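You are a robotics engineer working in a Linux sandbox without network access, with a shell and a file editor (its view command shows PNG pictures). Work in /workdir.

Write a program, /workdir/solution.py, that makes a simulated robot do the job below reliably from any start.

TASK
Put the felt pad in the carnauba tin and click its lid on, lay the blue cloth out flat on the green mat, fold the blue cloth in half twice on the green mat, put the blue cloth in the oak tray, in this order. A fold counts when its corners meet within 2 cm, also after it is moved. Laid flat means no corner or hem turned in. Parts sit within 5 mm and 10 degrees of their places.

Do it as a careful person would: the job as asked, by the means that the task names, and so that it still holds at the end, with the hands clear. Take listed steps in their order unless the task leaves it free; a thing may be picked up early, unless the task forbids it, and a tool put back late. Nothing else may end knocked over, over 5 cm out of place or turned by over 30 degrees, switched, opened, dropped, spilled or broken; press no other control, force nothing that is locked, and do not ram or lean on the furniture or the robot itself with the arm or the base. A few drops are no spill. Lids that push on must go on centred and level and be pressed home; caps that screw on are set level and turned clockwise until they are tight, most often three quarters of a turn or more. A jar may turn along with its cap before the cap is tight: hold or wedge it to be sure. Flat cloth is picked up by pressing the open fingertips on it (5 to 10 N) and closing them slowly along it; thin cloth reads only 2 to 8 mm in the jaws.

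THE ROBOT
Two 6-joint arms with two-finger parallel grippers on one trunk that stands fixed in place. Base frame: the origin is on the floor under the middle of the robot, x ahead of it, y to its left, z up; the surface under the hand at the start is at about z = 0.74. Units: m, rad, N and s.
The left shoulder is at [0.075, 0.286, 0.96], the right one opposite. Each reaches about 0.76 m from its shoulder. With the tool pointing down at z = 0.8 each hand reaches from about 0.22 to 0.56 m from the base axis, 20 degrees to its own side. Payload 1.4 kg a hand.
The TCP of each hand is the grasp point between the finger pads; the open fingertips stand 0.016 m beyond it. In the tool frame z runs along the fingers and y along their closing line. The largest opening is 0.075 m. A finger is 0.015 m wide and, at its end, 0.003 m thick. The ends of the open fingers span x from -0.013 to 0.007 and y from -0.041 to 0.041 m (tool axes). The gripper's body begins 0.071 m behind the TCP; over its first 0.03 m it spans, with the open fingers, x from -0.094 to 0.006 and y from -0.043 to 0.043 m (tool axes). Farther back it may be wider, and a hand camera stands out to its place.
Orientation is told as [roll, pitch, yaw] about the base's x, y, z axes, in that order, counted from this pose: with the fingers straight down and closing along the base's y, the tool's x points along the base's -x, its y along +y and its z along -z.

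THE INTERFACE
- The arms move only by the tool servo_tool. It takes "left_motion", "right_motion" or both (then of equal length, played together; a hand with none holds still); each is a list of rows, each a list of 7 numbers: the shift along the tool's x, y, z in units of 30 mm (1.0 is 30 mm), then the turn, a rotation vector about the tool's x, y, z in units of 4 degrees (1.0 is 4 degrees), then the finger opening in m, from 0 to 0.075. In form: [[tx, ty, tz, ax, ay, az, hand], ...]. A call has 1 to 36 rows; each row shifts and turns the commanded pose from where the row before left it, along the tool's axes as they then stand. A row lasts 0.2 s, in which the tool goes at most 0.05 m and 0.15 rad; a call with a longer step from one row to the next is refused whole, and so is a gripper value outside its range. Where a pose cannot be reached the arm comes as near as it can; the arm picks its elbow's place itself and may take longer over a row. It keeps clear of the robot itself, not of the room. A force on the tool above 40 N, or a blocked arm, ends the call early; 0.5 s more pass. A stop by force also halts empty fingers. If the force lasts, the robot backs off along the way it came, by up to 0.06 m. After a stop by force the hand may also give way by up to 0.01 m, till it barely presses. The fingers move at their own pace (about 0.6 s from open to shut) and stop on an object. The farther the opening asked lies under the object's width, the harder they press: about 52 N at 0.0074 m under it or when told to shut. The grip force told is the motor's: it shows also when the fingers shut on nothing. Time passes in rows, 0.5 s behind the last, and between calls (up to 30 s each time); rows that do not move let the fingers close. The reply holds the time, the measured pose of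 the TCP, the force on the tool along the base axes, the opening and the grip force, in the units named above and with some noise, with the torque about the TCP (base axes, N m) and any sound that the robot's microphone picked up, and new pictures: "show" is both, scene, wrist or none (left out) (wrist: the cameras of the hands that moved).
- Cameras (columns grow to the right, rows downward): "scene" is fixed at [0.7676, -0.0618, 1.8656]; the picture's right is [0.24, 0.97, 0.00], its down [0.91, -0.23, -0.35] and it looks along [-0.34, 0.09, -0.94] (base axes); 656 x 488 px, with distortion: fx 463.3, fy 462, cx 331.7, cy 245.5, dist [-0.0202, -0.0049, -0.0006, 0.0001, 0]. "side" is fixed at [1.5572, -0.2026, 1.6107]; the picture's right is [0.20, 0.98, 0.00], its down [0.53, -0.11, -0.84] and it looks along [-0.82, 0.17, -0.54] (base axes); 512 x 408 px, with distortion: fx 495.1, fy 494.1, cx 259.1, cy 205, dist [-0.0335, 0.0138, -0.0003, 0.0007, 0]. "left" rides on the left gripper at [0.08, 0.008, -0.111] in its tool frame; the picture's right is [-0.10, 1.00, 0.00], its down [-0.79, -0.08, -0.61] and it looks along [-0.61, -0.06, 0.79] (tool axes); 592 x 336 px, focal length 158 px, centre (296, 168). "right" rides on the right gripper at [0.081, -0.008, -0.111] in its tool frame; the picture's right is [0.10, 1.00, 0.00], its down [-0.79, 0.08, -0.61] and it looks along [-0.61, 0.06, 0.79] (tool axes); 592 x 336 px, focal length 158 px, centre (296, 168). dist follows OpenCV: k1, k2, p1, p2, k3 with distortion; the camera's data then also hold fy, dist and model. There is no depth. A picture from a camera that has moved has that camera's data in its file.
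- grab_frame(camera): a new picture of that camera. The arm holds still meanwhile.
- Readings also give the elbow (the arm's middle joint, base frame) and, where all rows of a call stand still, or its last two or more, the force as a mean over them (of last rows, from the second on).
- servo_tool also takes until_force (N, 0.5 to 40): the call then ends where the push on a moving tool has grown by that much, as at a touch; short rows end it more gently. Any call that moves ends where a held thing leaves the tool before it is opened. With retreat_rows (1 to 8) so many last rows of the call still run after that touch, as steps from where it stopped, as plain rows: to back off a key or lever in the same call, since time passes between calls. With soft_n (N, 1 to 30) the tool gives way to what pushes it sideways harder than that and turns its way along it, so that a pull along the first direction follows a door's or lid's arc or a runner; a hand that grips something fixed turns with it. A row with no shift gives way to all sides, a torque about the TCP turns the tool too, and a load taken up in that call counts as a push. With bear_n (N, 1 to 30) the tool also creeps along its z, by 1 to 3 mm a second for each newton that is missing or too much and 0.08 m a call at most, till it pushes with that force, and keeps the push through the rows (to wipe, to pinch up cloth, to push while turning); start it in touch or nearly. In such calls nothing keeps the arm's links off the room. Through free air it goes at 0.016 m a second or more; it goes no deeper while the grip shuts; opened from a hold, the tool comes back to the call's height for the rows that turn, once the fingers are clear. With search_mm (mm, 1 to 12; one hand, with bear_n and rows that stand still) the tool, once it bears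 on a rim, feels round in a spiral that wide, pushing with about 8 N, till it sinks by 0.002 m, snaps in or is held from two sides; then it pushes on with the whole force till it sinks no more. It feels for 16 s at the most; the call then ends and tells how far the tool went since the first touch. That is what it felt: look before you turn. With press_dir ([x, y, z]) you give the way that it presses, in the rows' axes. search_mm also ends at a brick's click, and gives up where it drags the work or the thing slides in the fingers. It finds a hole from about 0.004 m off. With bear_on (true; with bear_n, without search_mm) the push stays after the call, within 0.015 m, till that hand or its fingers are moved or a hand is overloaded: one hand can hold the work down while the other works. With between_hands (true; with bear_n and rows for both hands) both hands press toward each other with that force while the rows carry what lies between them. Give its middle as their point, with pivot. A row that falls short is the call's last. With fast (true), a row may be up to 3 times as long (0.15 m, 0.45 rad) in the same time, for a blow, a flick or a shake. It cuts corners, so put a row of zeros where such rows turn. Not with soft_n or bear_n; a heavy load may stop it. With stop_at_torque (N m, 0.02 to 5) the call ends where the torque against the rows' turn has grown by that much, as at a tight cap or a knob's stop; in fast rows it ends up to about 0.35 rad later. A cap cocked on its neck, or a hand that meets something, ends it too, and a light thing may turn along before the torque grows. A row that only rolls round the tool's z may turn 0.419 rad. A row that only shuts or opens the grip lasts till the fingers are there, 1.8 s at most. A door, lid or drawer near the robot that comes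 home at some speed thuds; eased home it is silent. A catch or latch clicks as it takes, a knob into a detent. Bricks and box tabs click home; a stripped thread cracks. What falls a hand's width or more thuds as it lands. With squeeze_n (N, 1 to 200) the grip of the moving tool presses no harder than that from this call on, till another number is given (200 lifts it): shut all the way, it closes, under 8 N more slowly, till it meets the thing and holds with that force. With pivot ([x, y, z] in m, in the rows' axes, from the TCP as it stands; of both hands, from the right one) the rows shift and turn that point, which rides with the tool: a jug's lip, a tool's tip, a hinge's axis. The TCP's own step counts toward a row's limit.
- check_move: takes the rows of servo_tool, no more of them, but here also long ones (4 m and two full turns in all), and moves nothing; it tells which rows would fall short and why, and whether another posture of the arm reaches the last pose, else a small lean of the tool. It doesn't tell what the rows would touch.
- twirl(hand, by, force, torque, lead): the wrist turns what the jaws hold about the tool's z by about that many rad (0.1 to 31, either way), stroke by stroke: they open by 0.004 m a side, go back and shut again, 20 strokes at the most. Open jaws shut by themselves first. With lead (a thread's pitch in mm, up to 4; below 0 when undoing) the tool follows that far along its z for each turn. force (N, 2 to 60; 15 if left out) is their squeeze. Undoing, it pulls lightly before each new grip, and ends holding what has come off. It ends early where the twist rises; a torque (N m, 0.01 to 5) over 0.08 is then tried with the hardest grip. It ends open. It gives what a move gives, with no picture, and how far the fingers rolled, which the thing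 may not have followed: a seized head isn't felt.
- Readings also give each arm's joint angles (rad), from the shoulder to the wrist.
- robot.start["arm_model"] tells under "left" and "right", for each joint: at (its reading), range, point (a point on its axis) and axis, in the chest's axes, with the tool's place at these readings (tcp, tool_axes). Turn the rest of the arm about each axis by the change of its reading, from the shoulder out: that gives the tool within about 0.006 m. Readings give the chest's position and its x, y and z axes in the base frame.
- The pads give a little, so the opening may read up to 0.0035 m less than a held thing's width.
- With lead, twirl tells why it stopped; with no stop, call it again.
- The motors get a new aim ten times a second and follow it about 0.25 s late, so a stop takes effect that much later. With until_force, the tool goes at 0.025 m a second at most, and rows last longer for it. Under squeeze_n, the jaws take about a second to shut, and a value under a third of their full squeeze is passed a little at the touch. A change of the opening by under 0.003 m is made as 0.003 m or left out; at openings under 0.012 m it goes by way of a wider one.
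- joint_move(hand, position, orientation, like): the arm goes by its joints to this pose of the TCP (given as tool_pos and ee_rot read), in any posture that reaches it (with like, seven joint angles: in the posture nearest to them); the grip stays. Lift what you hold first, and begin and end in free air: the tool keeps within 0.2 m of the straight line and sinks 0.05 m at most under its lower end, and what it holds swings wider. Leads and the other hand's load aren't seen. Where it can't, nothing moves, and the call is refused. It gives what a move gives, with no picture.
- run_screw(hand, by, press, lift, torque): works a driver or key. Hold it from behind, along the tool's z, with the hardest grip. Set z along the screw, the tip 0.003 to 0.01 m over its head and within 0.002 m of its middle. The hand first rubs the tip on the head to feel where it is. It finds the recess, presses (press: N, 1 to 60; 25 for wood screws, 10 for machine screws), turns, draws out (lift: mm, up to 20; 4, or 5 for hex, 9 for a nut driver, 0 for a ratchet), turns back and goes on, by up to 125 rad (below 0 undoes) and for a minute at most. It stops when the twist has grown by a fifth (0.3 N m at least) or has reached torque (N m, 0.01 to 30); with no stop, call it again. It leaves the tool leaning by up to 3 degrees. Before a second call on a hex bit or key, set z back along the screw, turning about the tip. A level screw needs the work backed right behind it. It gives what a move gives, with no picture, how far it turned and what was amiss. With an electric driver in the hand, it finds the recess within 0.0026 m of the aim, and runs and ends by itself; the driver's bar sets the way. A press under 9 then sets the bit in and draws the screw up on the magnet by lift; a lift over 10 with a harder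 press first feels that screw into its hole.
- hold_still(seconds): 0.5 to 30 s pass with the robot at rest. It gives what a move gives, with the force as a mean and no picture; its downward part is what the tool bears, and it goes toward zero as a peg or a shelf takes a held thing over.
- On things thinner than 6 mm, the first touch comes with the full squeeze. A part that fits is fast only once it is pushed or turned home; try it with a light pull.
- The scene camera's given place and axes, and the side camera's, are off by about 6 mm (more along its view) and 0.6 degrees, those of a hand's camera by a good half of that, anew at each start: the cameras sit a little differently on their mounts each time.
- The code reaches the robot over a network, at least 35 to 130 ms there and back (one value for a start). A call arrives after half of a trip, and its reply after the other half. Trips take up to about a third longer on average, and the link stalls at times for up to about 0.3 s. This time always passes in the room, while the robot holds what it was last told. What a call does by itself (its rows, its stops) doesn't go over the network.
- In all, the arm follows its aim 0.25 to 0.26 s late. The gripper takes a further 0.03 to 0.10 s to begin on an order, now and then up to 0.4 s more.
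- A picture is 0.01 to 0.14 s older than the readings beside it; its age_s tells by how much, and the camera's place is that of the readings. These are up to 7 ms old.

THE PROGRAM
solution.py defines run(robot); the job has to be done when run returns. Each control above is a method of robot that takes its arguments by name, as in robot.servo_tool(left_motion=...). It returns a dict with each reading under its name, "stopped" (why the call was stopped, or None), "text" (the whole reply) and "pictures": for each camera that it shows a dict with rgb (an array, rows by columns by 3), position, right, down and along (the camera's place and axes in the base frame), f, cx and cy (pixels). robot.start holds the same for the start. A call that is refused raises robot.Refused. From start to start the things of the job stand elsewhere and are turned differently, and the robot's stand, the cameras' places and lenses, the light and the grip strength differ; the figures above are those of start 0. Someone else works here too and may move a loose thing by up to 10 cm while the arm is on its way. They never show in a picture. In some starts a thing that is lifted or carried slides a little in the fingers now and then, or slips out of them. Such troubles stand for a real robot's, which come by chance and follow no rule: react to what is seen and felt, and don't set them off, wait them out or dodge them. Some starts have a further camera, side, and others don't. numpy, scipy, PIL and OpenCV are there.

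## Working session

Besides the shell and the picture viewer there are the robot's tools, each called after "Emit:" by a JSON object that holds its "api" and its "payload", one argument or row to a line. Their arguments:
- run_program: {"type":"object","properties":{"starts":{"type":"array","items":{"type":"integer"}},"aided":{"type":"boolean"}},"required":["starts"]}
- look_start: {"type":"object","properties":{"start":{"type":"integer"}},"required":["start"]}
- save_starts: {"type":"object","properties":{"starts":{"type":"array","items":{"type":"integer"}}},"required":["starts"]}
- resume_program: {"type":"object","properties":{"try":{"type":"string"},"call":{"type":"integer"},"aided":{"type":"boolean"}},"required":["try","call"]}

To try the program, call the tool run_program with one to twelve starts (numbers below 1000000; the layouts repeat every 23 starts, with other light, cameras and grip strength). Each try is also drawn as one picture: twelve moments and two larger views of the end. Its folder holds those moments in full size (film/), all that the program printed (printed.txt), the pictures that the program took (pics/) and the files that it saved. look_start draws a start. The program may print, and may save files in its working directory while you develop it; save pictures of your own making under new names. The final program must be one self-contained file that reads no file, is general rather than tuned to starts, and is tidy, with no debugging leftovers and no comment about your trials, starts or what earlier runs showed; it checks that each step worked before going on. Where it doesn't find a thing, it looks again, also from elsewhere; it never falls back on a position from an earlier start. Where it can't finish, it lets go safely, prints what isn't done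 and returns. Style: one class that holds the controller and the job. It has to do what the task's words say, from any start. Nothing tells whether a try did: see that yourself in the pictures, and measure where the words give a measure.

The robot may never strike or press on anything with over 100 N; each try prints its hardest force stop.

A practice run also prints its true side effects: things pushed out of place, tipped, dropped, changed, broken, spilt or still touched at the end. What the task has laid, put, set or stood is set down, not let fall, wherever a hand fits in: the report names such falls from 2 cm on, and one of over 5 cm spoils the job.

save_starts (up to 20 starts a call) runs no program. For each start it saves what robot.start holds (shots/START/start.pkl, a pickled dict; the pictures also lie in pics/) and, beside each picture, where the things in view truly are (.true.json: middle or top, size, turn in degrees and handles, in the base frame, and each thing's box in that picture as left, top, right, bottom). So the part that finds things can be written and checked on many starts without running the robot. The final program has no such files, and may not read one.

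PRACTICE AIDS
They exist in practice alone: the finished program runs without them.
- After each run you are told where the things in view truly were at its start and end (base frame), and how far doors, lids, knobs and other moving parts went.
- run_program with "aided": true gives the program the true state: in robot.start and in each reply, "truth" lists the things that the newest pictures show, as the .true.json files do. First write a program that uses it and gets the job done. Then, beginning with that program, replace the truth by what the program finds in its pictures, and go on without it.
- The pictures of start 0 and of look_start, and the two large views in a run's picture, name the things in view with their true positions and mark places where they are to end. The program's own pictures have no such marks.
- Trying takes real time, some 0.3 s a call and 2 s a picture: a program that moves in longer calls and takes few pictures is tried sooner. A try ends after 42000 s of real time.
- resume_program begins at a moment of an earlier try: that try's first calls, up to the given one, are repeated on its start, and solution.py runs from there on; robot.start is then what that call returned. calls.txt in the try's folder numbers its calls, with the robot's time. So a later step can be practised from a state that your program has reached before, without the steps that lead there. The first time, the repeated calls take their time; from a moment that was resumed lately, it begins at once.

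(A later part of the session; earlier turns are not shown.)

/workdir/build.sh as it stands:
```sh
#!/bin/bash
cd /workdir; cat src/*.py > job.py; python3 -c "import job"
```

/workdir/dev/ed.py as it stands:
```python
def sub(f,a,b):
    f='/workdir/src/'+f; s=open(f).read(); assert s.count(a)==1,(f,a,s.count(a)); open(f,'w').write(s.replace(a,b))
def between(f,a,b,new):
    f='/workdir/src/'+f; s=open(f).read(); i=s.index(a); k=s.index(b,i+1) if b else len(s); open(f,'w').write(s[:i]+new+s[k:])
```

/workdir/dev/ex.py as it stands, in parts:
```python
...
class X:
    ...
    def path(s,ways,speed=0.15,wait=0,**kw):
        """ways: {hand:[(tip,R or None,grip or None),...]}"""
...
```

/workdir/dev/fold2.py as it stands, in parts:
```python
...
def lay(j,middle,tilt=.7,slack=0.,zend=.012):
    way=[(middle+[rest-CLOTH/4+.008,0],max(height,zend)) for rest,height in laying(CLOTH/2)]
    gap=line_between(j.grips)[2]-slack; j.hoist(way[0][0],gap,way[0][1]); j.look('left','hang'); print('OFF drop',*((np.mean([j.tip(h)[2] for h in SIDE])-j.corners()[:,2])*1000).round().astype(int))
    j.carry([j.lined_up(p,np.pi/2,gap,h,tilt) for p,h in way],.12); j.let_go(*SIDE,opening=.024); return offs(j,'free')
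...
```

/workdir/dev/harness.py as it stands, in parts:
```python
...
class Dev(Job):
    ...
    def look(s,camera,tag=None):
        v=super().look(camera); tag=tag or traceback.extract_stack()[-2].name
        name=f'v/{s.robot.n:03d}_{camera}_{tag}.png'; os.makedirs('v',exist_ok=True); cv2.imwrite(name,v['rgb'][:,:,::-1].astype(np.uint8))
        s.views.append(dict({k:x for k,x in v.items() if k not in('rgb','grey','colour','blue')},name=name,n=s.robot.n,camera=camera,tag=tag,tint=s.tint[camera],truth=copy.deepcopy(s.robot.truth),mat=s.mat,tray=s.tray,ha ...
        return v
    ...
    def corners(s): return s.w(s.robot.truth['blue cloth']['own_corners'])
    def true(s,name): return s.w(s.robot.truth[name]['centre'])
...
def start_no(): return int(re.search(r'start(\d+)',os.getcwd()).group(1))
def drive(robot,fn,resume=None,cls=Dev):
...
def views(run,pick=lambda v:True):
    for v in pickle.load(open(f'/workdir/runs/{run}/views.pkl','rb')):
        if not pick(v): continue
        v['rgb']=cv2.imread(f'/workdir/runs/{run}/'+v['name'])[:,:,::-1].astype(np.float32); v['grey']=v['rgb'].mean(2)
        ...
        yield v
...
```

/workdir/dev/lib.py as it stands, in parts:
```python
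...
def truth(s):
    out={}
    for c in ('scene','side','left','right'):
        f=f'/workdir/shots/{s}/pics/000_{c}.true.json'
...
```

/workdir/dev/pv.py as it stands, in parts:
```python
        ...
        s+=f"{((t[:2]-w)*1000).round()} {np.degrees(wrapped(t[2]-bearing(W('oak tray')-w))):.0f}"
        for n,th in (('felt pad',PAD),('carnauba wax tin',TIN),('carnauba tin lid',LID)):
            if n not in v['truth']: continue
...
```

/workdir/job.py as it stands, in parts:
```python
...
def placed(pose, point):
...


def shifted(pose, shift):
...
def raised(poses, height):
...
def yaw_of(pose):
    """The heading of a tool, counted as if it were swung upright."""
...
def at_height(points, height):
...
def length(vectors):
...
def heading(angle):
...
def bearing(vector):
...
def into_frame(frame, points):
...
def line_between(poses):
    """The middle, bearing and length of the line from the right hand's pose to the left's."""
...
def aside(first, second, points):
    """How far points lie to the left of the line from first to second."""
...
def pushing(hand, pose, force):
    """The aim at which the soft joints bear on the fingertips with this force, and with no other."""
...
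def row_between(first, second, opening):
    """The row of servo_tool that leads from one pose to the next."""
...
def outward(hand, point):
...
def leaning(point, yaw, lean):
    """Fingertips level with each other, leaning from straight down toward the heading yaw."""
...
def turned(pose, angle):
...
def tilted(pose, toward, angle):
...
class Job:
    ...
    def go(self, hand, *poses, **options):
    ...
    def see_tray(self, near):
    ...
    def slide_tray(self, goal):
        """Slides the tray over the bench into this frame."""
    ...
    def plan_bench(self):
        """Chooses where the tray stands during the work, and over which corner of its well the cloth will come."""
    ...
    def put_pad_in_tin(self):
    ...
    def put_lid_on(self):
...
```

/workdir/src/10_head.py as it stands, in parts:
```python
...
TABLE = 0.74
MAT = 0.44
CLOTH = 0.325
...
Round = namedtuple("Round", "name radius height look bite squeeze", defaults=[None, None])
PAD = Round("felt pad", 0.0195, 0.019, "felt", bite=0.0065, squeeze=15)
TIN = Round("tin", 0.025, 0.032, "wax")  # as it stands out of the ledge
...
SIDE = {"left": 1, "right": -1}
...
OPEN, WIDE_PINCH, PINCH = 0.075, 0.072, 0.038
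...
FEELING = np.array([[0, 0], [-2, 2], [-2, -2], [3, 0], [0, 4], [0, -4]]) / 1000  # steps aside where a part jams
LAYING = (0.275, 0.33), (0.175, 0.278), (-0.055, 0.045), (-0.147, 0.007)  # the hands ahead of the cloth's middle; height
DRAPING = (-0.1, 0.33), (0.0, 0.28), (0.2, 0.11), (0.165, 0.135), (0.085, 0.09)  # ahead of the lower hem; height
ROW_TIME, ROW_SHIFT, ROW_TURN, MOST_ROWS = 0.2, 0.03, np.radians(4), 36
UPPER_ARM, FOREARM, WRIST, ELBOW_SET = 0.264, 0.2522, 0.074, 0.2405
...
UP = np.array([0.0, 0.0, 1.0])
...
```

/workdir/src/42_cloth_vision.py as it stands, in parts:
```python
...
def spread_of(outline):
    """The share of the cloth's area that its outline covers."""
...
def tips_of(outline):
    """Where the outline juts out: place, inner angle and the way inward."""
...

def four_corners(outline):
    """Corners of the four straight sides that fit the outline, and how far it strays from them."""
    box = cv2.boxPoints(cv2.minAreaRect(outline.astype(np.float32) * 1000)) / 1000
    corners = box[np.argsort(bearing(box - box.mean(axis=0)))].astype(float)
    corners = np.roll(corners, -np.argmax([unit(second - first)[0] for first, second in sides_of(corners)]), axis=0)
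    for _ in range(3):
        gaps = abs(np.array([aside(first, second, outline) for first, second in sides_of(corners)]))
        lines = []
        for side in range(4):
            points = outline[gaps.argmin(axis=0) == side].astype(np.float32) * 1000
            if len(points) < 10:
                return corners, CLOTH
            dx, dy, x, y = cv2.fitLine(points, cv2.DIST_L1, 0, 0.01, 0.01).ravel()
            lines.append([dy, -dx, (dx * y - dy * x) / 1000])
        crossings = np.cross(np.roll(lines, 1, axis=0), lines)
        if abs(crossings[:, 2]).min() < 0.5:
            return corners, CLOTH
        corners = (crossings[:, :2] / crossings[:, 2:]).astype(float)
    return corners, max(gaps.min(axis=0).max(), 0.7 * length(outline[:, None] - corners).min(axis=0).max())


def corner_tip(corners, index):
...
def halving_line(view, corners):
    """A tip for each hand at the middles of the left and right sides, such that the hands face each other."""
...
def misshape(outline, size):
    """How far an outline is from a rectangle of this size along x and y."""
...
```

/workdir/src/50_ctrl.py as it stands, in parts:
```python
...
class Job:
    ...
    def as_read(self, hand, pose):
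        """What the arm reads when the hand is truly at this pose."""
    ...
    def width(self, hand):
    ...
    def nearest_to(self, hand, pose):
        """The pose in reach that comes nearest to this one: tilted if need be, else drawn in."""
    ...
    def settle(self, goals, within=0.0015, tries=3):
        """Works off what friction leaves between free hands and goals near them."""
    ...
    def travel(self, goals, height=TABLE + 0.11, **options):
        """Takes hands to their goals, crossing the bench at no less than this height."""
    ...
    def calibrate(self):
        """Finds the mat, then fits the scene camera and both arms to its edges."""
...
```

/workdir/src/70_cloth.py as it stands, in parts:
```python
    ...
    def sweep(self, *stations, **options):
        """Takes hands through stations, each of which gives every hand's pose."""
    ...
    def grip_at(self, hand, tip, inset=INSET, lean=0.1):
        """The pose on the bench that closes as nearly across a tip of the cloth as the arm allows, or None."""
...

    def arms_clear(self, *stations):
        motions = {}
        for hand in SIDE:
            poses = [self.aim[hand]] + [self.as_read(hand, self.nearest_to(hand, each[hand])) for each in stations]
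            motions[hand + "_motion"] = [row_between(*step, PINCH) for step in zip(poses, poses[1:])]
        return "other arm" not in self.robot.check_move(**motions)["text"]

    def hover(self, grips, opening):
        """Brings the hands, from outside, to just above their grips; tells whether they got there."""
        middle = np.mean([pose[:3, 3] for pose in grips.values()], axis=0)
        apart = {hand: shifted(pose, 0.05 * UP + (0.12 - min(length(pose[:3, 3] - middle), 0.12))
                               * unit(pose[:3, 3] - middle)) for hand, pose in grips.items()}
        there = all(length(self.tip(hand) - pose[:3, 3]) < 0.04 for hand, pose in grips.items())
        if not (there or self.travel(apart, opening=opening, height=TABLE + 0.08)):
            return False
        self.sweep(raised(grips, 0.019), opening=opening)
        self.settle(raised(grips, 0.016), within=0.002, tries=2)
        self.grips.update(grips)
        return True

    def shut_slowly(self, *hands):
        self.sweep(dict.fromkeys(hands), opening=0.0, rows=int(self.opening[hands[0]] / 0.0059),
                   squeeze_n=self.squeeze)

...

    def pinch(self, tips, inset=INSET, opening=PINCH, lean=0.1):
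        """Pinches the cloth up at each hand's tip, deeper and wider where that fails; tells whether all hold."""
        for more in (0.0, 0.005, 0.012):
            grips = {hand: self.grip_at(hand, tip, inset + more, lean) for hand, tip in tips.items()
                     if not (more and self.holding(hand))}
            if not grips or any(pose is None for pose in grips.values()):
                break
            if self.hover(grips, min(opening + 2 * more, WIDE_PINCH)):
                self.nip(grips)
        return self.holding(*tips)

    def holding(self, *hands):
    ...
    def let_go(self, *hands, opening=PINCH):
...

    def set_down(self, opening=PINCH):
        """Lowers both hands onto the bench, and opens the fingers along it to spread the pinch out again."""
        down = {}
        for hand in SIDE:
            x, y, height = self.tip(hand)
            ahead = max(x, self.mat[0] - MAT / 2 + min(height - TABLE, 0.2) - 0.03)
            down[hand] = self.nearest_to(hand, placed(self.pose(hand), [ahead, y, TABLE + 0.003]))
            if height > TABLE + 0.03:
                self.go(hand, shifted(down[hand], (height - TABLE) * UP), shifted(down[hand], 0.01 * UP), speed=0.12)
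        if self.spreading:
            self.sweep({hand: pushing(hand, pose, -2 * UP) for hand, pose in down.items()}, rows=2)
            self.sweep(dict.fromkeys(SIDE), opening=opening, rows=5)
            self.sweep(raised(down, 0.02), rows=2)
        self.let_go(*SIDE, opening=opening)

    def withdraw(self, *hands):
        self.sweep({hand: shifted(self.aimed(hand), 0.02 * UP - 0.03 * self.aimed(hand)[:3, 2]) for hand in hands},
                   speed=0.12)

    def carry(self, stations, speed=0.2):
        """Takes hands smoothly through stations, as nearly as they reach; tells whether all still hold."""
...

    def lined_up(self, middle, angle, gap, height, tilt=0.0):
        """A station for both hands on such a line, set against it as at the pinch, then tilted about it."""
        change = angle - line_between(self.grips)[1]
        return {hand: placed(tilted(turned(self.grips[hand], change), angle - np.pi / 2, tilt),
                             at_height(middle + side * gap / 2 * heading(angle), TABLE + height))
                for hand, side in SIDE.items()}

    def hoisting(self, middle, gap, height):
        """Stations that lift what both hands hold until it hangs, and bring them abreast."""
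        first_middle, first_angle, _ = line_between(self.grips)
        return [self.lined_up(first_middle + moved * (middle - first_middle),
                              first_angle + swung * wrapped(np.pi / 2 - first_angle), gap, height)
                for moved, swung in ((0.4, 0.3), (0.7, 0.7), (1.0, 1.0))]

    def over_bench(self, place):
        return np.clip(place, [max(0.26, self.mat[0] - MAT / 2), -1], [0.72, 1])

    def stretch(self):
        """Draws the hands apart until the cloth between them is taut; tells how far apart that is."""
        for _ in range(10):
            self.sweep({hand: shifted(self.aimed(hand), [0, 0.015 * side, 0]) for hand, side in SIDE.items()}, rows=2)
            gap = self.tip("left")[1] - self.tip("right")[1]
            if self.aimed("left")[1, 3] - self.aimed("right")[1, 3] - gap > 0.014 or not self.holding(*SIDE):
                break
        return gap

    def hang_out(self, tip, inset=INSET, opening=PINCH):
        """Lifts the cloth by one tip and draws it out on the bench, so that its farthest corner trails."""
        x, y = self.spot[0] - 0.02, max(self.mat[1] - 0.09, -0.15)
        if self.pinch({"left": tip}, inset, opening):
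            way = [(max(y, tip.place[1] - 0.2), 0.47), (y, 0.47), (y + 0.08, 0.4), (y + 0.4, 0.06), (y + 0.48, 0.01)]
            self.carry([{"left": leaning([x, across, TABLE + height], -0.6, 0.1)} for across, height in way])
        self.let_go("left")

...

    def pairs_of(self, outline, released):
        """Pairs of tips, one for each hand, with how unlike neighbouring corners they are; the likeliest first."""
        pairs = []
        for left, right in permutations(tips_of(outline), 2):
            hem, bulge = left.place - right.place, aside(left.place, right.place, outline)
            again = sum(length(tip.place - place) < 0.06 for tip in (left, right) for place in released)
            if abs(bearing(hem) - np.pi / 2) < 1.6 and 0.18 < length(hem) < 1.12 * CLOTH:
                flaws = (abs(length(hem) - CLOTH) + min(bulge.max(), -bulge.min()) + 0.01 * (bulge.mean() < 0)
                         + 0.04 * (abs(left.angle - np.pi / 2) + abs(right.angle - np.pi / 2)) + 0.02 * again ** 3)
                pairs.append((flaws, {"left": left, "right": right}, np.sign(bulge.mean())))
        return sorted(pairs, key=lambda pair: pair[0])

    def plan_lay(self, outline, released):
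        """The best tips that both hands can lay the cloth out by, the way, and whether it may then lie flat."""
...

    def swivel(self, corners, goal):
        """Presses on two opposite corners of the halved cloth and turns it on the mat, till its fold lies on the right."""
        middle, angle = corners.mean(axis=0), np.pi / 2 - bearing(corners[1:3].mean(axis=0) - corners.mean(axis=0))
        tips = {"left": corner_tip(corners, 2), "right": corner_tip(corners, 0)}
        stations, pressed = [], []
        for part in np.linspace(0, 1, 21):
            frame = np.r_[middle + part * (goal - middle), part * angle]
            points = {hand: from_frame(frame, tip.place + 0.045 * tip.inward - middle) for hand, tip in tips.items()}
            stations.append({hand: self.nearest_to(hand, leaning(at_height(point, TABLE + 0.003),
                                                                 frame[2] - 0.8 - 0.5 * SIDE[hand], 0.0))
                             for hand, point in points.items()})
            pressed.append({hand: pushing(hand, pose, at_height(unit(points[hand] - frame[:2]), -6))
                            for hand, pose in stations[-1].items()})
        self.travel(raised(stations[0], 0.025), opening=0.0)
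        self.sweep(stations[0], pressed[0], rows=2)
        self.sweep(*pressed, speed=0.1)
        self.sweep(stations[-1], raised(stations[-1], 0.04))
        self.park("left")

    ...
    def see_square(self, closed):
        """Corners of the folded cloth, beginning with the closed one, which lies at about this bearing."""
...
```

```bash
cd /workdir; cp -r src src_old_068; cd dev; python3 - <<'E'
from ed import *
between('10_head.py','LAYING =','ROW_TIME,','''# Ways of laying hanging cloth down (share of the way still to go, height): shallow while its hem lands.
LAYING = (1.0, 0.32), (0.62, 0.268), (0.38, 0.195), (0.1, 0.045), (0.0, 0.007)
HALVING = (1.0, 0.152), (0.48, 0.103), (0.16, 0.04), (0.0, 0.012)
''')
f='70_cloth.py'
between(f,'    def arms_clear','    def hover','''    def arms_clear(self, *stations):
        """Whether the arms keep clear of each other in these stations, with a finger's width to spare."""
        motions = {}
        for hand, side in SIDE.items():
            poses = [self.as_read(hand, self.nearest_to(hand, shifted(each[hand], [0, -0.01 * side, 0])))
                     for each in stations]
            motions[hand + "_motion"] = [row_between(*step, OPEN) for step in zip([self.aim[hand]] + poses, poses)]
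        return "other arm" not in self.robot.check_move(**motions)["text"]

''')
between(f,'    def shut_slowly','    def pinch','''    def shut_slowly(self, *hands, opening=0.0):
        self.sweep(dict.fromkeys(hands), opening=opening, rows=int((self.opening[hands[0]] - opening) / 0.0059),
                   squeeze_n=8)

    def nip(self, grips, lift=0.02, force=5):
        """Presses the open fingers on the cloth, closes them along it and lifts the tuck."""
        down = raised(grips, -0.001)
        self.sweep(down, {hand: pushing(hand, pose, -force * UP) for hand, pose in down.items()}, rows=2)
        self.shut_slowly(*grips)
        self.sweep(down, raised(grips, lift), rows=2)

''')
sub(f,'''            if self.hover(grips, min(opening + 2 * more, WIDE_PINCH)):
                self.nip(grips)
''','''            if not self.hover(grips, min(opening + 2 * more, WIDE_PINCH)):
                break
            self.nip(grips, force=7 if opening == WIDE_PINCH else 5)
''')
between(f,'    def set_down','    def withdraw','''    def set_down(self, *hands, opening=PINCH):
        """Lets go of the cloth; where a carry ended early, only after lowering it onto the bench."""
        for hand in hands:
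            x, y, height = self.tip(hand) - TABLE * UP
            if height > 0.03 and self.holding(hand):
                place = [np.clip(x, self.mat[0] - 0.05, 0.58), max(y, self.mat[1] - 0.05)]
                self.carry([{hand: placed(self.pose(hand), at_height(place, TABLE + up))} for up in (height, 0.015)])
        self.let_go(*hands, opening=opening)

''')
between(f,'    def lined_up','    def hoisting','''    def lined_up(self, middle, angle, gap, height, tilt=0.0):
        """A station for both hands on such a line, set against it as at the pinch, then tilted about it."""
        station, change = {}, angle - line_between(self.grips)[1]
        for hand, side in SIDE.items():
            yaw = yaw_of(self.grips[hand])
            pose = tilted(turned(self.grips[hand], np.clip(yaw + change, -2.2, 2.2) - yaw), angle - np.pi / 2, tilt)
            station[hand] = placed(pose, at_height(middle + side * gap / 2 * heading(angle), TABLE + height))
        return station

''')
between(f,'    def over_bench','    def stretch','')
between(f,'    def hang_out','    def pairs_of','''    def hang_out(self, tips):
        """Lifts the cloth by the first of the tips in reach and draws it out, so that its farthest corner trails."""
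        x, y = self.spot[0] - 0.02, max(self.mat[1] - 0.09, -0.15)
        for hand, tip in product(SIDE, tips):
            if self.grip_at(hand, tip) is not None:
                if self.pinch({hand: tip}):
                    way = [(np.clip(y, tip.place[1] - 0.2, tip.place[1] + 0.1), 0.47), (y, 0.47), (y + 0.08, 0.4),
                           (y + 0.4, 0.06), (y + 0.48, 0.01)]
                    self.carry([{hand: leaning([x, across, TABLE + height], -0.6 * SIDE[hand], 0.1)}
                                for across, height in way])
                return self.set_down(hand)
        raise RuntimeError("the cloth lies out of reach")

    def laying(self, way, start, end):
        """Places and heights through which to lay hanging cloth down this way, along x from start to end."""
        start = np.clip(start, max(0.26, self.mat[0] - MAT / 2 - 0.02), 0.73)
        return [(end + [share * (start - end[0]), 0], height) for share, height in way]

    def lay_out(self, tips, way):
        """Lifts the cloth by two tips, stretches it and lays it down along the way."""
        if self.pinch(tips):
            gap = max(line_between(self.grips)[2] - 0.035, 0.16)
            if self.carry(self.hoisting(way[0][0], gap, way[0][1] + 0.015)):
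                gap = self.stretch() - 0.006
            self.carry([self.lined_up(place, np.pi / 2, gap, height) for place, height in way], 0.16)
        self.set_down(*SIDE)

''')
between(f,'    def pairs_of','    def swivel','''    def plan_lay(self, outline, spent):
        """The best tips that both hands can lay the cloth out by, the way, and whether it may then lie flat."""
        for flaws, tips, beyond in pairs_of(outline, spent):
            self.grips = {hand: self.grip_at(hand, tip) for hand, tip in tips.items()}
            if flaws < 0.19 and all(pose is not None for pose in self.grips.values()):
                last = beyond and flaws < 0.1 and spread_of(outline) > 0.55
                y = self.spot[1] if last else max(0, self.mat[1] + 0.08)
                way = self.laying(LAYING, 1.0 * beyond, np.array([self.spot[0] - 0.147 if beyond else 0.64, y]))
                gap = max(line_between(self.grips)[2] - 0.035, 0.16)
                if self.arms_clear(raised(self.grips, 0.08), self.grips, *self.hoisting(way[0][0], gap, way[0][1]),
                                   self.lined_up(way[-1][0], np.pi / 2, gap, 0.02)):
                    print("LAY", round(flaws, 3), beyond, last)
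                    return tips, way, last
        return None

    def smooth(self, corners, left, right):
        """Presses on two corners and strokes them outward."""
        tips = {"left": corner_tip(corners, left), "right": corner_tip(corners, right)}
        grips = {hand: self.grip_at(hand, tip) for hand, tip in tips.items()}
        if all(pose is not None for pose in grips.values()) and self.travel(raised(grips, 0.02), opening=0.0):
            self.settle(raised(grips, 0.02), within=0.003, tries=1)
            out = {hand: at_height(-tip.inward, 0) for hand, tip in tips.items()}
            self.sweep(grips, {hand: pushing(hand, pose, -4 * UP) for hand, pose in grips.items()},
                       {hand: pushing(hand, shifted(pose, 0.015 * out[hand]), 2 * out[hand] - 4 * UP)
                        for hand, pose in grips.items()}, rows=3)
            self.sweep(raised({hand: self.pose(hand) for hand in SIDE}, 0.04))

    def flatten(self):
        """Lays the cloth out again and again, by the best corners that show, until it lies flat on the mat."""
        outline, spent, tries = self.see_cloth(), [], 0
        for attempt in range(20):
            plan = self.plan_lay(outline, spent) if tries < 8 and (attempt or spread_of(outline) > 0.45) else None
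            if plan is None:
                self.hang_out(sorted(tips_of(outline), key=lambda tip: 0.1 * near_any(tip, spent)
                                     - length(tip.place - outline.mean(axis=0))))
                spent, tries = [self.tip("left")[:2]], 0
                outline = self.see_cloth()
                self.laid(outline, 3)
                continue
            tips, way, last = plan
            self.lay_out(tips, way)
            spent, tries = [self.tip(hand)[:2] for hand in SIDE], tries + 1
            outline = self.see_cloth()
            self.laid(outline, last)
            for left, right in ((3, 1), (2, 0)):
                if last and 0.004 < misshape(outline, (CLOTH, CLOTH)) < 0.016:
                    self.smooth(four_corners(outline)[0], left, right)
                    outline = self.see_cloth()
                    self.laid(outline, 2)
            if last and misshape(outline, (CLOTH, CLOTH)) <= 0.007:
                return four_corners(outline)[0]
        raise RuntimeError("the cloth would not lie flat")

    def lay_halves(self, middle):
        """Lifts the fold line, so that the halves hang together, and lays them down about the middle."""
        end = middle - [CLOTH / 4 - 0.02, 0]
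        way = self.laying(HALVING, end[0] + 0.26, end)
        if self.holding(*SIDE):
            gap = line_between(self.grips)[2] + 0.004
            self.mark("two")
            if self.carry(self.hoisting(way[0][0], gap, way[0][1] + 0.025)):
                self.mark("hang")
                self.carry([self.lined_up(place, np.pi / 2, gap, height, 0.7) for place, height in way], 0.12)
        self.set_down(*SIDE, opening=0.024)

    def fold_once(self, corners):
        self.pinch(halving_line(self.scene, corners), 0.018, WIDE_PINCH)
        self.lay_halves(np.array([max(0.43, self.mat[0] - 0.11), self.spot[1]]))

    def fold_again(self, corners, lift=0.05, inset=(0.028, 0.014), funnel=0.036):
        """Raises the middle of the first fold into a tent, so that the other hand can take both hems."""
        tips = halving_line(self.scene, corners)
        grips = {hand: self.grip_at(hand, tips[hand], inset, 0.45) for hand, inset in zip(SIDE, inset)}
        if all(pose is not None for pose in grips.values()) and self.hover(grips, WIDE_PINCH):
            self.nip({"right": grips["right"]}, lift, 7)
            self.mark("one")
            if funnel:
                self.go("left", shifted(grips["left"], 0.011 * UP), rows=2)
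                self.shut_slowly("left", opening=funnel)
            self.nip({"left": grips["left"]}, 0.025, 7)
            self.sweep(raised(grips, 0.025), rows=2)
        self.lay_halves(np.array([max(0.44, self.mat[0] - 0.11), corners[:, 1].mean()]))

''')
s=open('/workdir/src/42_cloth_vision.py').read()
s=s.replace('''def four_corners(''','''def near_any(tip, places):
    return any(length(tip.place - place) < 0.06 for place in places)


def pairs_of(outline, spent):
    """Pairs of tips for the two hands, with how unlike neighbouring corners they are, the likeliest first.

    Tips at places that are spent count less. Each pair tells whether the cloth lies beyond it.
    """
    pairs = []
    for left, right in permutations(tips_of(outline), 2):
        hem, bulge = left.place - right.place, aside(left.place, right.place, outline)
        if abs(bearing(hem) - np.pi / 2) < 1.3 and 0.18 < length(hem) < 1.12 * CLOTH:
            flaws = (abs(length(hem) - CLOTH) + min(bulge.max(), -bulge.min()) + 0.01 * (bulge.mean() < 0)
                     + 0.04 * (abs(left.angle - np.pi / 2) + abs(right.angle - np.pi / 2))
                     + 0.02 * (near_any(left, spent) + near_any(right, spent)) ** 3)
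            pairs.append((flaws, {"left": left, "right": right}, bulge.mean() > 0))
    return sorted(pairs, key=lambda pair: pair[0])


def four_corners(''')
open('/workdir/src/42_cloth_vision.py','w').write(s)
E
cd ..; ./build.sh
cat > dev/full.py <<'E'
from harness import *
def run_no(): return int(os.path.basename(os.getcwd())[:3])
def S(x): return str((np.asarray(x)*1000).round().astype(int).tolist()).replace(' ','')
class Lab(Dev):
    def see_cloth(s):
        o=super().see_cloth(); s.before=s.corners(); return o
    def order(s): a=s.before; return np.lexsort((a[:,2] if np.ptp(a[:,1])<.15 else a[:,1],a[:,0]>a[:,0].mean()))
    def mark(s,tag):
        s.look('right' if tag=='towed' else 'left',tag); o=s.order()
        if tag=='one': print('OFF idx',o,'one',S((s.corners()-s.before)[o,0]),S((s.corners()-s.before)[o,1]))
        if tag=='two': print('OFF w',*['%.1f'%(s.width(h)*1000) for h in SIDE],'dx',S((s.corners()-s.before)[o,0]))
        if tag=='hang': print('OFF drop',S((np.mean([s.tip(h)[2] for h in SIDE])-s.corners()[:,2])[o]),'g',S(length(s.tip('left')-s.tip('right'))-line_between(s.grips)[2]))
        if tag=='towed': t=s.corners(); print('OFF w%.1f %.0f'%(s.width('right')*1000,length(t[:,None]-t).max()*1000))
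    def laid(s,o,last):
        m=misshape(o,(CLOTH,CLOTH)); c=at_height(four_corners(o)[0],TABLE+.002); s.views[-1]['tag']='alSH'[int(last)]
        print('OFF','alSH'[int(last)]+(S(m) if m<.2 else '')+(S(length(c[:,None]-s.corners()).min(1)) if m<.03 else ''))
    def half(s,tag):
        o=s.see_cloth(); s.views[-1]['tag']=tag; t=s.corners(); D=length(t[:,None]-t)
        pr=sorted([(a,b) if t[a,2]>t[b,2] else (b,a) for a in range(4) for b in range(a) if D[a,b]<.12],key=lambda p:-t[p[0],1])
        print('OFF',tag,'#%d'%s.robot.n,S([t[a]-t[b] for a,b in pr])); return four_corners(o)[0],(max(D[a,b] for a,b in pr) if len(pr)==2 else 1)
    def square(s,tag,c):
        s.views[-1]['tag']=tag; t=s.corners(); t=t[np.argsort(t[:,2])]; f=np.r_[t.mean(0)[:2],bearing(c[2]-c[0])-np.pi/4]; d=length(t[:,None]-t).max()
        print('OFF',tag,'#%d'%s.robot.n,S(np.c_[into_frame(f,t),t[:,2]-t[0,2]]),'=%.0f'%(d*1000)); return d
    def begin(s):
        s.calibrate(); s.spot=np.clip([.44,0],s.mat[:2]-.035,s.mat[:2]+.03); s.see_tray(s.mat[:2]-[0,.33]); s.home=s.tray
    def small(s):
        s.put_pad_in_tin(); print('OFF pad t%d'%s.robot.t,S(s.true('felt pad')-s.true('carnauba wax tin')))
        s.put_lid_on(); print('OFF t%d'%s.robot.t,S(s.true('carnauba tin lid')-s.true('carnauba wax tin')))
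E
cat > solution.py <<'E'
import sys; sys.path.insert(0,'/workdir/dev')
from full import *
def exp(j):
    j.begin()
    try: j.small()
    except RuntimeError as e: print('OFF',e)
    j.slide_tray(j.plan_bench()); k=start_no()
    while j.robot.t<1000:
        print('OFF NL'); c=j.flatten(); print('OFF NL flat t%d #%d'%(j.robot.t,j.robot.n),j.robot.truth['blue cloth']['lies_open'])
        j.fold_once(c); c,d=j.half('f1')
        if d<.03:
            j.swivel(c,np.array([j.spot[0],np.clip(0,j.mat[1]-.1,j.mat[1]+.1)])); print('OFF NL'); c,d=j.half('sw'); k+=1; P=[(.05,0),(.06,.036)][k%2]; print('OFF',P)
            j.fold_again(c,P[0],funnel=P[1]); c=j.see_square(-2.36); d=j.square('f2',c)
def run(robot): drive(robot,exp,cls=Lab)
E
```

```text
(no output)
```

Emit:
{"api": "run_program", "payload": {
  "starts": [0,1,2,4,6,7,11,12,16,21,3,5],
  "aided": true
}}

```text
start 0: the program ran to its end; ended at 1462 s after 579 calls; force stops 0; side effects: none; picture: runs/069_start0/film.png
truly, at the start (base frame, m): felt pad middle [0.379, -0.412, 0.757], turned 95.0 degrees; carnauba tin lid middle [0.506, -0.334, 0.765], turned 5.0 degrees; blue cloth middle [0.497, 0.381, 0.759], its own corners [[0.464, 0.439, 0.741], [0.408, 0.352, 0.753], [0.602, 0.358, 0.741], [0.563, 0.501, 0.741]], 25% lying open; green mat top [0.47, 0.02, 0.74], turned -90.0 degrees; oak tray top [0.355, -0.394, 0.748], turned 95.0 degrees; oak tray middle [0.397, -0.39, 0.756], turned 95.0 degrees; carnauba wax tin middle [0.515, -0.429, 0.769], turned 95.0 degrees
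truly, at the end (base frame, m): felt pad middle [0.518, -0.432, 0.777], turned 100.0 degrees; carnauba tin lid middle [0.517, -0.429, 0.787], turned -6.0 degrees; blue cloth middle [0.444, 0.013, 0.742], its own corners [[0.279, -0.152, 0.741], [0.292, 0.171, 0.741], [0.604, 0.179, 0.748], [0.58, -0.119, 0.752]], 91% lying open; green mat top [0.47, 0.02, 0.74], turned -90.0 degrees; oak tray top [0.355, -0.394, 0.748], turned 95.0 degrees; oak tray middle [0.397, -0.39, 0.756], turned 95.0 degrees; carnauba wax tin middle [0.517, -0.429, 0.769], turned 96.0 degrees
EXC RuntimeError('the cloth would not lie flat') real 4251 cpu 20

start 1: the program ran to its end; ended at 1358 s after 571 calls; force stops 0; side effects: none; picture: runs/069_start1/film.png
truly, at the start (base frame, m): felt pad middle [0.47, -0.484, 0.757], turned -41.0 degrees; carnauba tin lid middle [0.431, -0.628, 0.765], turned -131.0 degrees; blue cloth middle [0.507, 0.168, 0.761], its own corners [[0.46, 0.208, 0.741], [0.419, 0.128, 0.759], [0.609, 0.141, 0.741], [0.541, 0.289, 0.741]], 24% lying open; green mat top [0.52, -0.13, 0.74], turned -90.0 degrees; oak tray top [0.499, -0.48, 0.748], turned -41.0 degrees; carnauba wax tin middle [0.359, -0.566, 0.769], turned -41.0 degrees; oak tray middle [0.472, -0.512, 0.756], turned -41.0 degrees
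truly, at the end (base frame, m): felt pad middle [0.362, -0.567, 0.777], turned -60.0 degrees; carnauba tin lid middle [0.361, -0.566, 0.787], turned -74.0 degrees; blue cloth middle [0.46, 0.149, 0.752], its own corners [[0.487, 0.106, 0.742], [0.441, 0.004, 0.749], [0.535, 0.07, 0.745], [0.469, 0.333, 0.762]], 37% lying open; green mat top [0.52, -0.13, 0.74], turned -90.0 degrees; oak tray top [0.499, -0.48, 0.748], turned -41.0 degrees; carnauba wax tin middle [0.361, -0.566, 0.769], turned -43.0 degrees; oak tray middle [0.472, -0.512, 0.756], turned -41.0 degrees
EXC RuntimeError('the cloth would not lie flat') real 4236 cpu 21

start 2: the program ran to its end; ended at 934 s after 407 calls; force stops 0; side effects: none; picture: runs/069_start2/film.png
truly, at the start (base frame, m): felt pad middle [0.4, -0.487, 0.757], turned -152.0 degrees; carnauba tin lid middle [0.28, -0.398, 0.765], turned 118.0 degrees; blue cloth middle [0.446, 0.201, 0.76], its own corners [[0.408, 0.254, 0.741], [0.347, 0.184, 0.757], [0.532, 0.161, 0.741], [0.526, 0.308, 0.741]], 24% lying open; green mat top [0.42, -0.18, 0.74], turned -90.0 degrees; oak tray top [0.392, -0.515, 0.748], turned -152.0 degrees; carnauba wax tin middle [0.364, -0.354, 0.769], turned -152.0 degrees; oak tray middle [0.373, -0.478, 0.756], turned -152.0 degrees
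truly, at the end (base frame, m): felt pad middle [0.363, -0.413, 0.777], turned -134.0 degrees; carnauba tin lid middle [0.36, -0.413, 0.787], turned 134.0 degrees; blue cloth middle [0.524, -0.011, 0.745], its own corners [[0.462, -0.127, 0.741], [0.658, -0.14, 0.741], [0.665, 0.159, 0.741], [0.372, 0.117, 0.756]], 75% lying open; green mat top [0.42, -0.18, 0.74], turned -90.0 degrees; oak tray top [0.391, -0.574, 0.748], turned -151.0 degrees; oak tray middle [0.37, -0.537, 0.756], turned -151.0 degrees; carnauba wax tin middle [0.36, -0.413, 0.769], turned -152.0 degrees
EXC RuntimeError('the cloth would not lie flat') real 3086 cpu 19

start 4: the program ran to its end; ended at 273 s after 196 calls; force stops 0; side effects: none; picture: runs/069_start4/film.png
truly, at the start (base frame, m): felt pad middle [0.512, -0.299, 0.757], turned 146.0 degrees; carnauba tin lid middle [0.533, -0.151, 0.765], turned 56.0 degrees; blue cloth middle [0.575, 0.292, 0.76], its own corners [[0.563, 0.361, 0.741], [0.483, 0.311, 0.752], [0.651, 0.264, 0.742], [0.685, 0.324, 0.741]], 22% lying open; green mat top [0.52, -0.03, 0.74], turned -90.0 degrees; oak tray top [0.484, -0.306, 0.748], turned 146.0 degrees; oak tray middle [0.507, -0.271, 0.756], turned 146.0 degrees
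truly, at the end (base frame, m): felt pad middle [0.606, -0.3, 0.777], turned 168.0 degrees; carnauba tin lid middle [0.607, -0.3, 0.787], turned 58.0 degrees; blue cloth middle [0.575, 0.292, 0.76], its own corners [[0.563, 0.361, 0.741], [0.483, 0.311, 0.752], [0.651, 0.264, 0.742], [0.685, 0.324, 0.741]], 22% lying open; green mat top [0.52, -0.03, 0.74], turned -90.0 degrees; oak tray top [0.481, -0.407, 0.748], turned 148.0 degrees; oak tray middle [0.504, -0.371, 0.756], turned 148.0 degrees
EXC RuntimeError('the tray would not slide') real 331 cpu 11

start 6: the program ran to its end; ended at 1682 s after 680 calls; force stops 0; side effects: none; picture: runs/069_start6/film.png
truly, at the start (base frame, m): felt pad middle [0.442, -0.314, 0.757], turned 86.0 degrees; carnauba tin lid middle [0.579, -0.257, 0.765], turned -4.0 degrees; blue cloth middle [0.55, 0.362, 0.76], its own corners [[0.511, 0.409, 0.741], [0.453, 0.322, 0.748], [0.643, 0.351, 0.741], [0.58, 0.49, 0.741]], 23% lying open; green mat top [0.47, 0.02, 0.74], turned -90.0 degrees; oak tray top [0.421, -0.293, 0.748], turned 86.0 degrees; oak tray middle [0.463, -0.295, 0.756], turned 86.0 degrees; carnauba wax tin middle [0.574, -0.352, 0.769], turned 86.0 degrees
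truly, at the end (base frame, m): felt pad middle [0.54, -0.389, 0.777], turned 84.0 degrees; carnauba tin lid middle [0.54, -0.39, 0.787], turned -13.0 degrees; blue cloth middle [0.406, 0.246, 0.751], its own corners [[0.424, 0.162, 0.741], [0.359, 0.073, 0.741], [0.47, 0.267, 0.745], [0.441, 0.397, 0.754]], 46% lying open; green mat top [0.47, 0.02, 0.74], turned -90.0 degrees; oak tray top [0.384, -0.333, 0.748], turned 88.0 degrees; oak tray middle [0.426, -0.335, 0.756], turned 88.0 degrees; carnauba wax tin middle [0.54, -0.39, 0.769], turned 88.0 degrees
EXC RuntimeError('the cloth would not lie flat') real 4896 cpu 24

start 7: the program ran to its end; ended at 1293 s after 527 calls; force stops 0; side effects: none; picture: runs/069_start7/film.png
truly, at the start (base frame, m): felt pad middle [0.443, -0.473, 0.757], turned 91.0 degrees; carnauba tin lid middle [0.576, -0.406, 0.765], turned 1.0 degrees; blue cloth middle [0.496, 0.241, 0.758], its own corners [[0.444, 0.27, 0.741], [0.416, 0.173, 0.75], [0.589, 0.243, 0.743], [0.544, 0.37, 0.741]], 26% lying open; green mat top [0.47, -0.08, 0.74], turned -90.0 degrees; oak tray top [0.421, -0.454, 0.748], turned 91.0 degrees; oak tray middle [0.463, -0.453, 0.756], turned 91.0 degrees; carnauba wax tin middle [0.578, -0.501, 0.769], turned 91.0 degrees
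truly, at the end (base frame, m): felt pad middle [0.553, -0.507, 0.777], turned 63.0 degrees; carnauba tin lid middle [0.55, -0.506, 0.787], turned -10.0 degrees; blue cloth middle [0.432, -0.01, 0.748], its own corners [[0.542, 0.035, 0.741], [0.462, 0.087, 0.744], [0.454, 0.102, 0.741], [0.512, 0.055, 0.741]], 29% lying open; green mat top [0.47, -0.08, 0.74], turned -90.0 degrees; oak tray top [0.392, -0.457, 0.748], turned 90.0 degrees; oak tray middle [0.434, -0.457, 0.756], turned 90.0 degrees; carnauba wax tin middle [0.55, -0.506, 0.769], turned 86.0 degrees
 real 3965 cpu 19

start 11: the program ran to its end; ended at 1893 s after 786 calls; force stops 0; side effects: none; picture: runs/069_start11/film.png
truly, at the start (base frame, m): felt pad middle [0.442, -0.253, 0.757], turned 67.0 degrees; carnauba tin lid middle [0.59, -0.246, 0.765], turned -23.0 degrees; blue cloth middle [0.518, 0.39, 0.757], its own corners [[0.458, 0.41, 0.741], [0.441, 0.318, 0.75], [0.608, 0.396, 0.741], [0.552, 0.52, 0.745]], 24% lying open; green mat top [0.47, 0.02, 0.74], turned -90.0 degrees; oak tray top [0.429, -0.226, 0.748], turned 67.0 degrees; oak tray middle [0.468, -0.242, 0.756], turned 67.0 degrees; carnauba wax tin middle [0.553, -0.333, 0.769], turned 67.0 degrees
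truly, at the end (base frame, m): felt pad middle [0.589, -0.456, 0.777], turned 63.0 degrees; carnauba tin lid middle [0.59, -0.457, 0.787], turned -32.0 degrees; blue cloth middle [0.564, 0.066, 0.747], its own corners [[0.498, 0.006, 0.742], [0.56, -0.063, 0.748], [0.376, 0.093, 0.742], [0.636, 0.276, 0.761]], 55% lying open; green mat top [0.47, 0.02, 0.74], turned -90.0 degrees; oak tray top [0.463, -0.351, 0.748], turned 68.0 degrees
EXC RuntimeError('the cloth would not lie flat') real 5537 cpu 27

start 12: the program ran to its end; ended at 1069 s after 435 calls; force stops 0; side effects: none; picture: runs/069_start12/film.png
truly, at the start (base frame, m): felt pad middle [0.382, -0.345, 0.757], turned 147.0 degrees; carnauba tin lid middle [0.4, -0.197, 0.765], turned 57.0 degrees; blue cloth middle [0.4, 0.231, 0.76], its own corners [[0.376, 0.287, 0.741], [0.306, 0.224, 0.741], [0.427, 0.244, 0.786], [0.46, 0.341, 0.741]], 21% lying open; green mat top [0.42, -0.08, 0.74], turned -90.0 degrees; oak tray top [0.353, -0.352, 0.748], turned 147.0 degrees; oak tray middle [0.376, -0.317, 0.756], turned 147.0 degrees; carnauba wax tin middle [0.48, -0.248, 0.769], turned 147.0 degrees
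truly, at the end (base frame, m): felt pad middle [0.553, -0.368, 0.777], turned 165.0 degrees; carnauba tin lid middle [0.552, -0.367, 0.787], turned 50.0 degrees; blue cloth middle [0.444, 0.146, 0.746], its own corners [[0.427, 0.382, 0.744], [0.416, 0.078, 0.744], [0.373, -0.037, 0.757], [0.367, 0.07, 0.755]], 35% lying open; green mat top [0.42, -0.08, 0.74], turned -90.0 degrees; oak tray top [0.43, -0.477, 0.748], turned 150.0 degrees; oak tray middle [0.451, -0.44, 0.756], turned 150.0 degrees
EXC RuntimeError('the cloth would not lie flat') real 3178 cpu 18

start 16: the program ran to its end; ended at 967 s after 424 calls; force stops 0; side effects: none; picture: runs/069_start16/film.png
truly, at the start (base frame, m): felt pad middle [0.563, -0.334, 0.757], turned -63.0 degrees; carnauba tin lid middle [0.472, -0.453, 0.765], turned -153.0 degrees; blue cloth middle [0.628, 0.244, 0.757], its own corners [[0.571, 0.268, 0.741], [0.553, 0.182, 0.758], [0.742, 0.267, 0.741], [0.665, 0.367, 0.741]], 27% lying open; green mat top [0.57, -0.13, 0.74], turned -90.0 degrees; oak tray top [0.591, -0.342, 0.748], turned -63.0 degrees; carnauba wax tin middle [0.43, -0.368, 0.769], turned -63.0 degrees; oak tray middle [0.554, -0.361, 0.756], turned -63.0 degrees
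truly, at the end (base frame, m): felt pad middle [0.413, -0.484, 0.777], turned -71.0 degrees; carnauba tin lid middle [0.412, -0.484, 0.787], turned -157.0 degrees; blue cloth middle [0.518, -0.03, 0.749], its own corners [[0.476, -0.123, 0.742], [0.617, -0.074, 0.741], [0.645, 0.127, 0.744], [0.379, 0.09, 0.76]], 62% lying open; green mat top [0.57, -0.13, 0.74], turned -90.0 degrees; oak tray top [0.572, -0.454, 0.748], turned -62.0 degrees; carnauba wax tin middle [0.412, -0.484, 0.769], turned -65.0 degrees; oak tray middle [0.535, -0.474, 0.756], turned -62.0 degrees
EXC RuntimeError('the cloth would not lie flat') real 3065 cpu 18

start 21: the program ran to its end; ended at 1492 s after 641 calls; force stops 0; side effects: none; picture: runs/069_start21/film.png
truly, at the start (base frame, m): felt pad middle [0.504, -0.333, 0.757], turned -21.0 degrees; carnauba tin lid middle [0.517, -0.482, 0.765], turned -111.0 degrees; blue cloth middle [0.523, 0.199, 0.757], its own corners [[0.497, 0.255, 0.741], [0.431, 0.195, 0.761], [0.625, 0.15, 0.743], [0.619, 0.284, 0.741]], 26% lying open; green mat top [0.52, -0.08, 0.74], turned -90.0 degrees; oak tray top [0.531, -0.32, 0.748], turned -21.0 degrees; carnauba wax tin middle [0.428, -0.448, 0.769], turned -21.0 degrees; oak tray middle [0.516, -0.359, 0.756], turned -21.0 degrees
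truly, at the end (base frame, m): felt pad middle [0.429, -0.523, 0.777], turned -38.0 degrees; carnauba tin lid middle [0.429, -0.523, 0.787], turned -53.0 degrees; blue cloth middle [0.468, 0.12, 0.754], its own corners [[0.466, 0.179, 0.742], [0.545, -0.062, 0.743], [0.459, 0.076, 0.741], [0.46, 0.324, 0.741]], 37% lying open; green mat top [0.52, -0.08, 0.74], turned -90.0 degrees; oak tray top [0.531, -0.395, 0.748], turned -21.0 degrees; carnauba wax tin middle [0.429, -0.523, 0.769], turned -20.0 degrees; oak tray middle [0.516, -0.434, 0.756], turned -21.0 degrees
EXC RuntimeError('the cloth would not lie flat') real 4646 cpu 24

start 3: the program ran to its end; ended at 1054 s after 459 calls; force stops 0; side effects: none; picture: runs/069_start3/film.png
truly, at the start (base frame, m): felt pad middle [0.401, -0.523, 0.757], turned -14.0 degrees; carnauba tin lid middle [0.433, -0.668, 0.765], turned -104.0 degrees; blue cloth middle [0.461, 0.138, 0.758], its own corners [[0.41, 0.177, 0.741], [0.369, 0.083, 0.746], [0.565, 0.102, 0.741], [0.507, 0.263, 0.741]], 27% lying open; green mat top [0.42, -0.18, 0.74], turned -90.0 degrees; oak tray top [0.426, -0.506, 0.748], turned -14.0 degrees; carnauba wax tin middle [0.34, -0.646, 0.769], turned -14.0 degrees; oak tray middle [0.416, -0.547, 0.756], turned -14.0 degrees
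truly, at the end (base frame, m): felt pad middle [0.426, -0.647, 0.777], turned -29.0 degrees; carnauba tin lid middle [0.425, -0.647, 0.787], turned -82.0 degrees; blue cloth middle [0.504, -0.004, 0.744], its own corners [[0.656, 0.15, 0.757], [0.656, -0.141, 0.753], [0.347, -0.17, 0.746], [0.351, 0.155, 0.746]], 88% lying open; green mat top [0.42, -0.18, 0.74], turned -90.0 degrees; oak tray top [0.511, -0.508, 0.748], turned -14.0 degrees; carnauba wax tin middle [0.425, -0.647, 0.769], turned -11.0 degrees; oak tray middle [0.501, -0.548, 0.756], turned -14.0 degrees
EXC RuntimeError('the cloth would not lie flat') real 3114 cpu 19

start 5: the program ran to its end; ended at 1368 s after 576 calls; force stops 0; side effects: none; picture: runs/069_start5/film.png
truly, at the start (base frame, m): felt pad middle [0.456, -0.479, 0.757], turned -21.0 degrees; carnauba tin lid middle [0.469, -0.628, 0.765], turned -111.0 degrees; blue cloth middle [0.556, 0.204, 0.76], its own corners [[0.527, 0.264, 0.741], [0.475, 0.183, 0.753], [0.625, 0.195, 0.741], [0.6, 0.32, 0.741]], 22% lying open; green mat top [0.52, -0.13, 0.74], turned -90.0 degrees; oak tray top [0.483, -0.466, 0.748], turned -21.0 degrees; carnauba wax tin middle [0.38, -0.594, 0.769], turned -21.0 degrees; oak tray middle [0.468, -0.505, 0.756], turned -21.0 degrees
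truly, at the end (base frame, m): felt pad middle [0.423, -0.595, 0.777], turned -30.0 degrees; carnauba tin lid middle [0.422, -0.594, 0.787], turned -72.0 degrees; blue cloth middle [0.532, -0.001, 0.745], its own corners [[0.431, -0.17, 0.767], [0.671, -0.12, 0.741], [0.659, 0.168, 0.757], [0.382, 0.116, 0.754]], 81% lying open; green mat top [0.52, -0.13, 0.74], turned -90.0 degrees; oak tray top [0.523, -0.465, 0.748], turned -21.0 degrees; carnauba wax tin middle [0.422, -0.594, 0.769], turned -12.0 degrees; oak tray middle [0.508, -0.505, 0.756], turned -21.0 degrees
EXC RuntimeError('the cloth would not lie flat') real 4504 cpu 23
```

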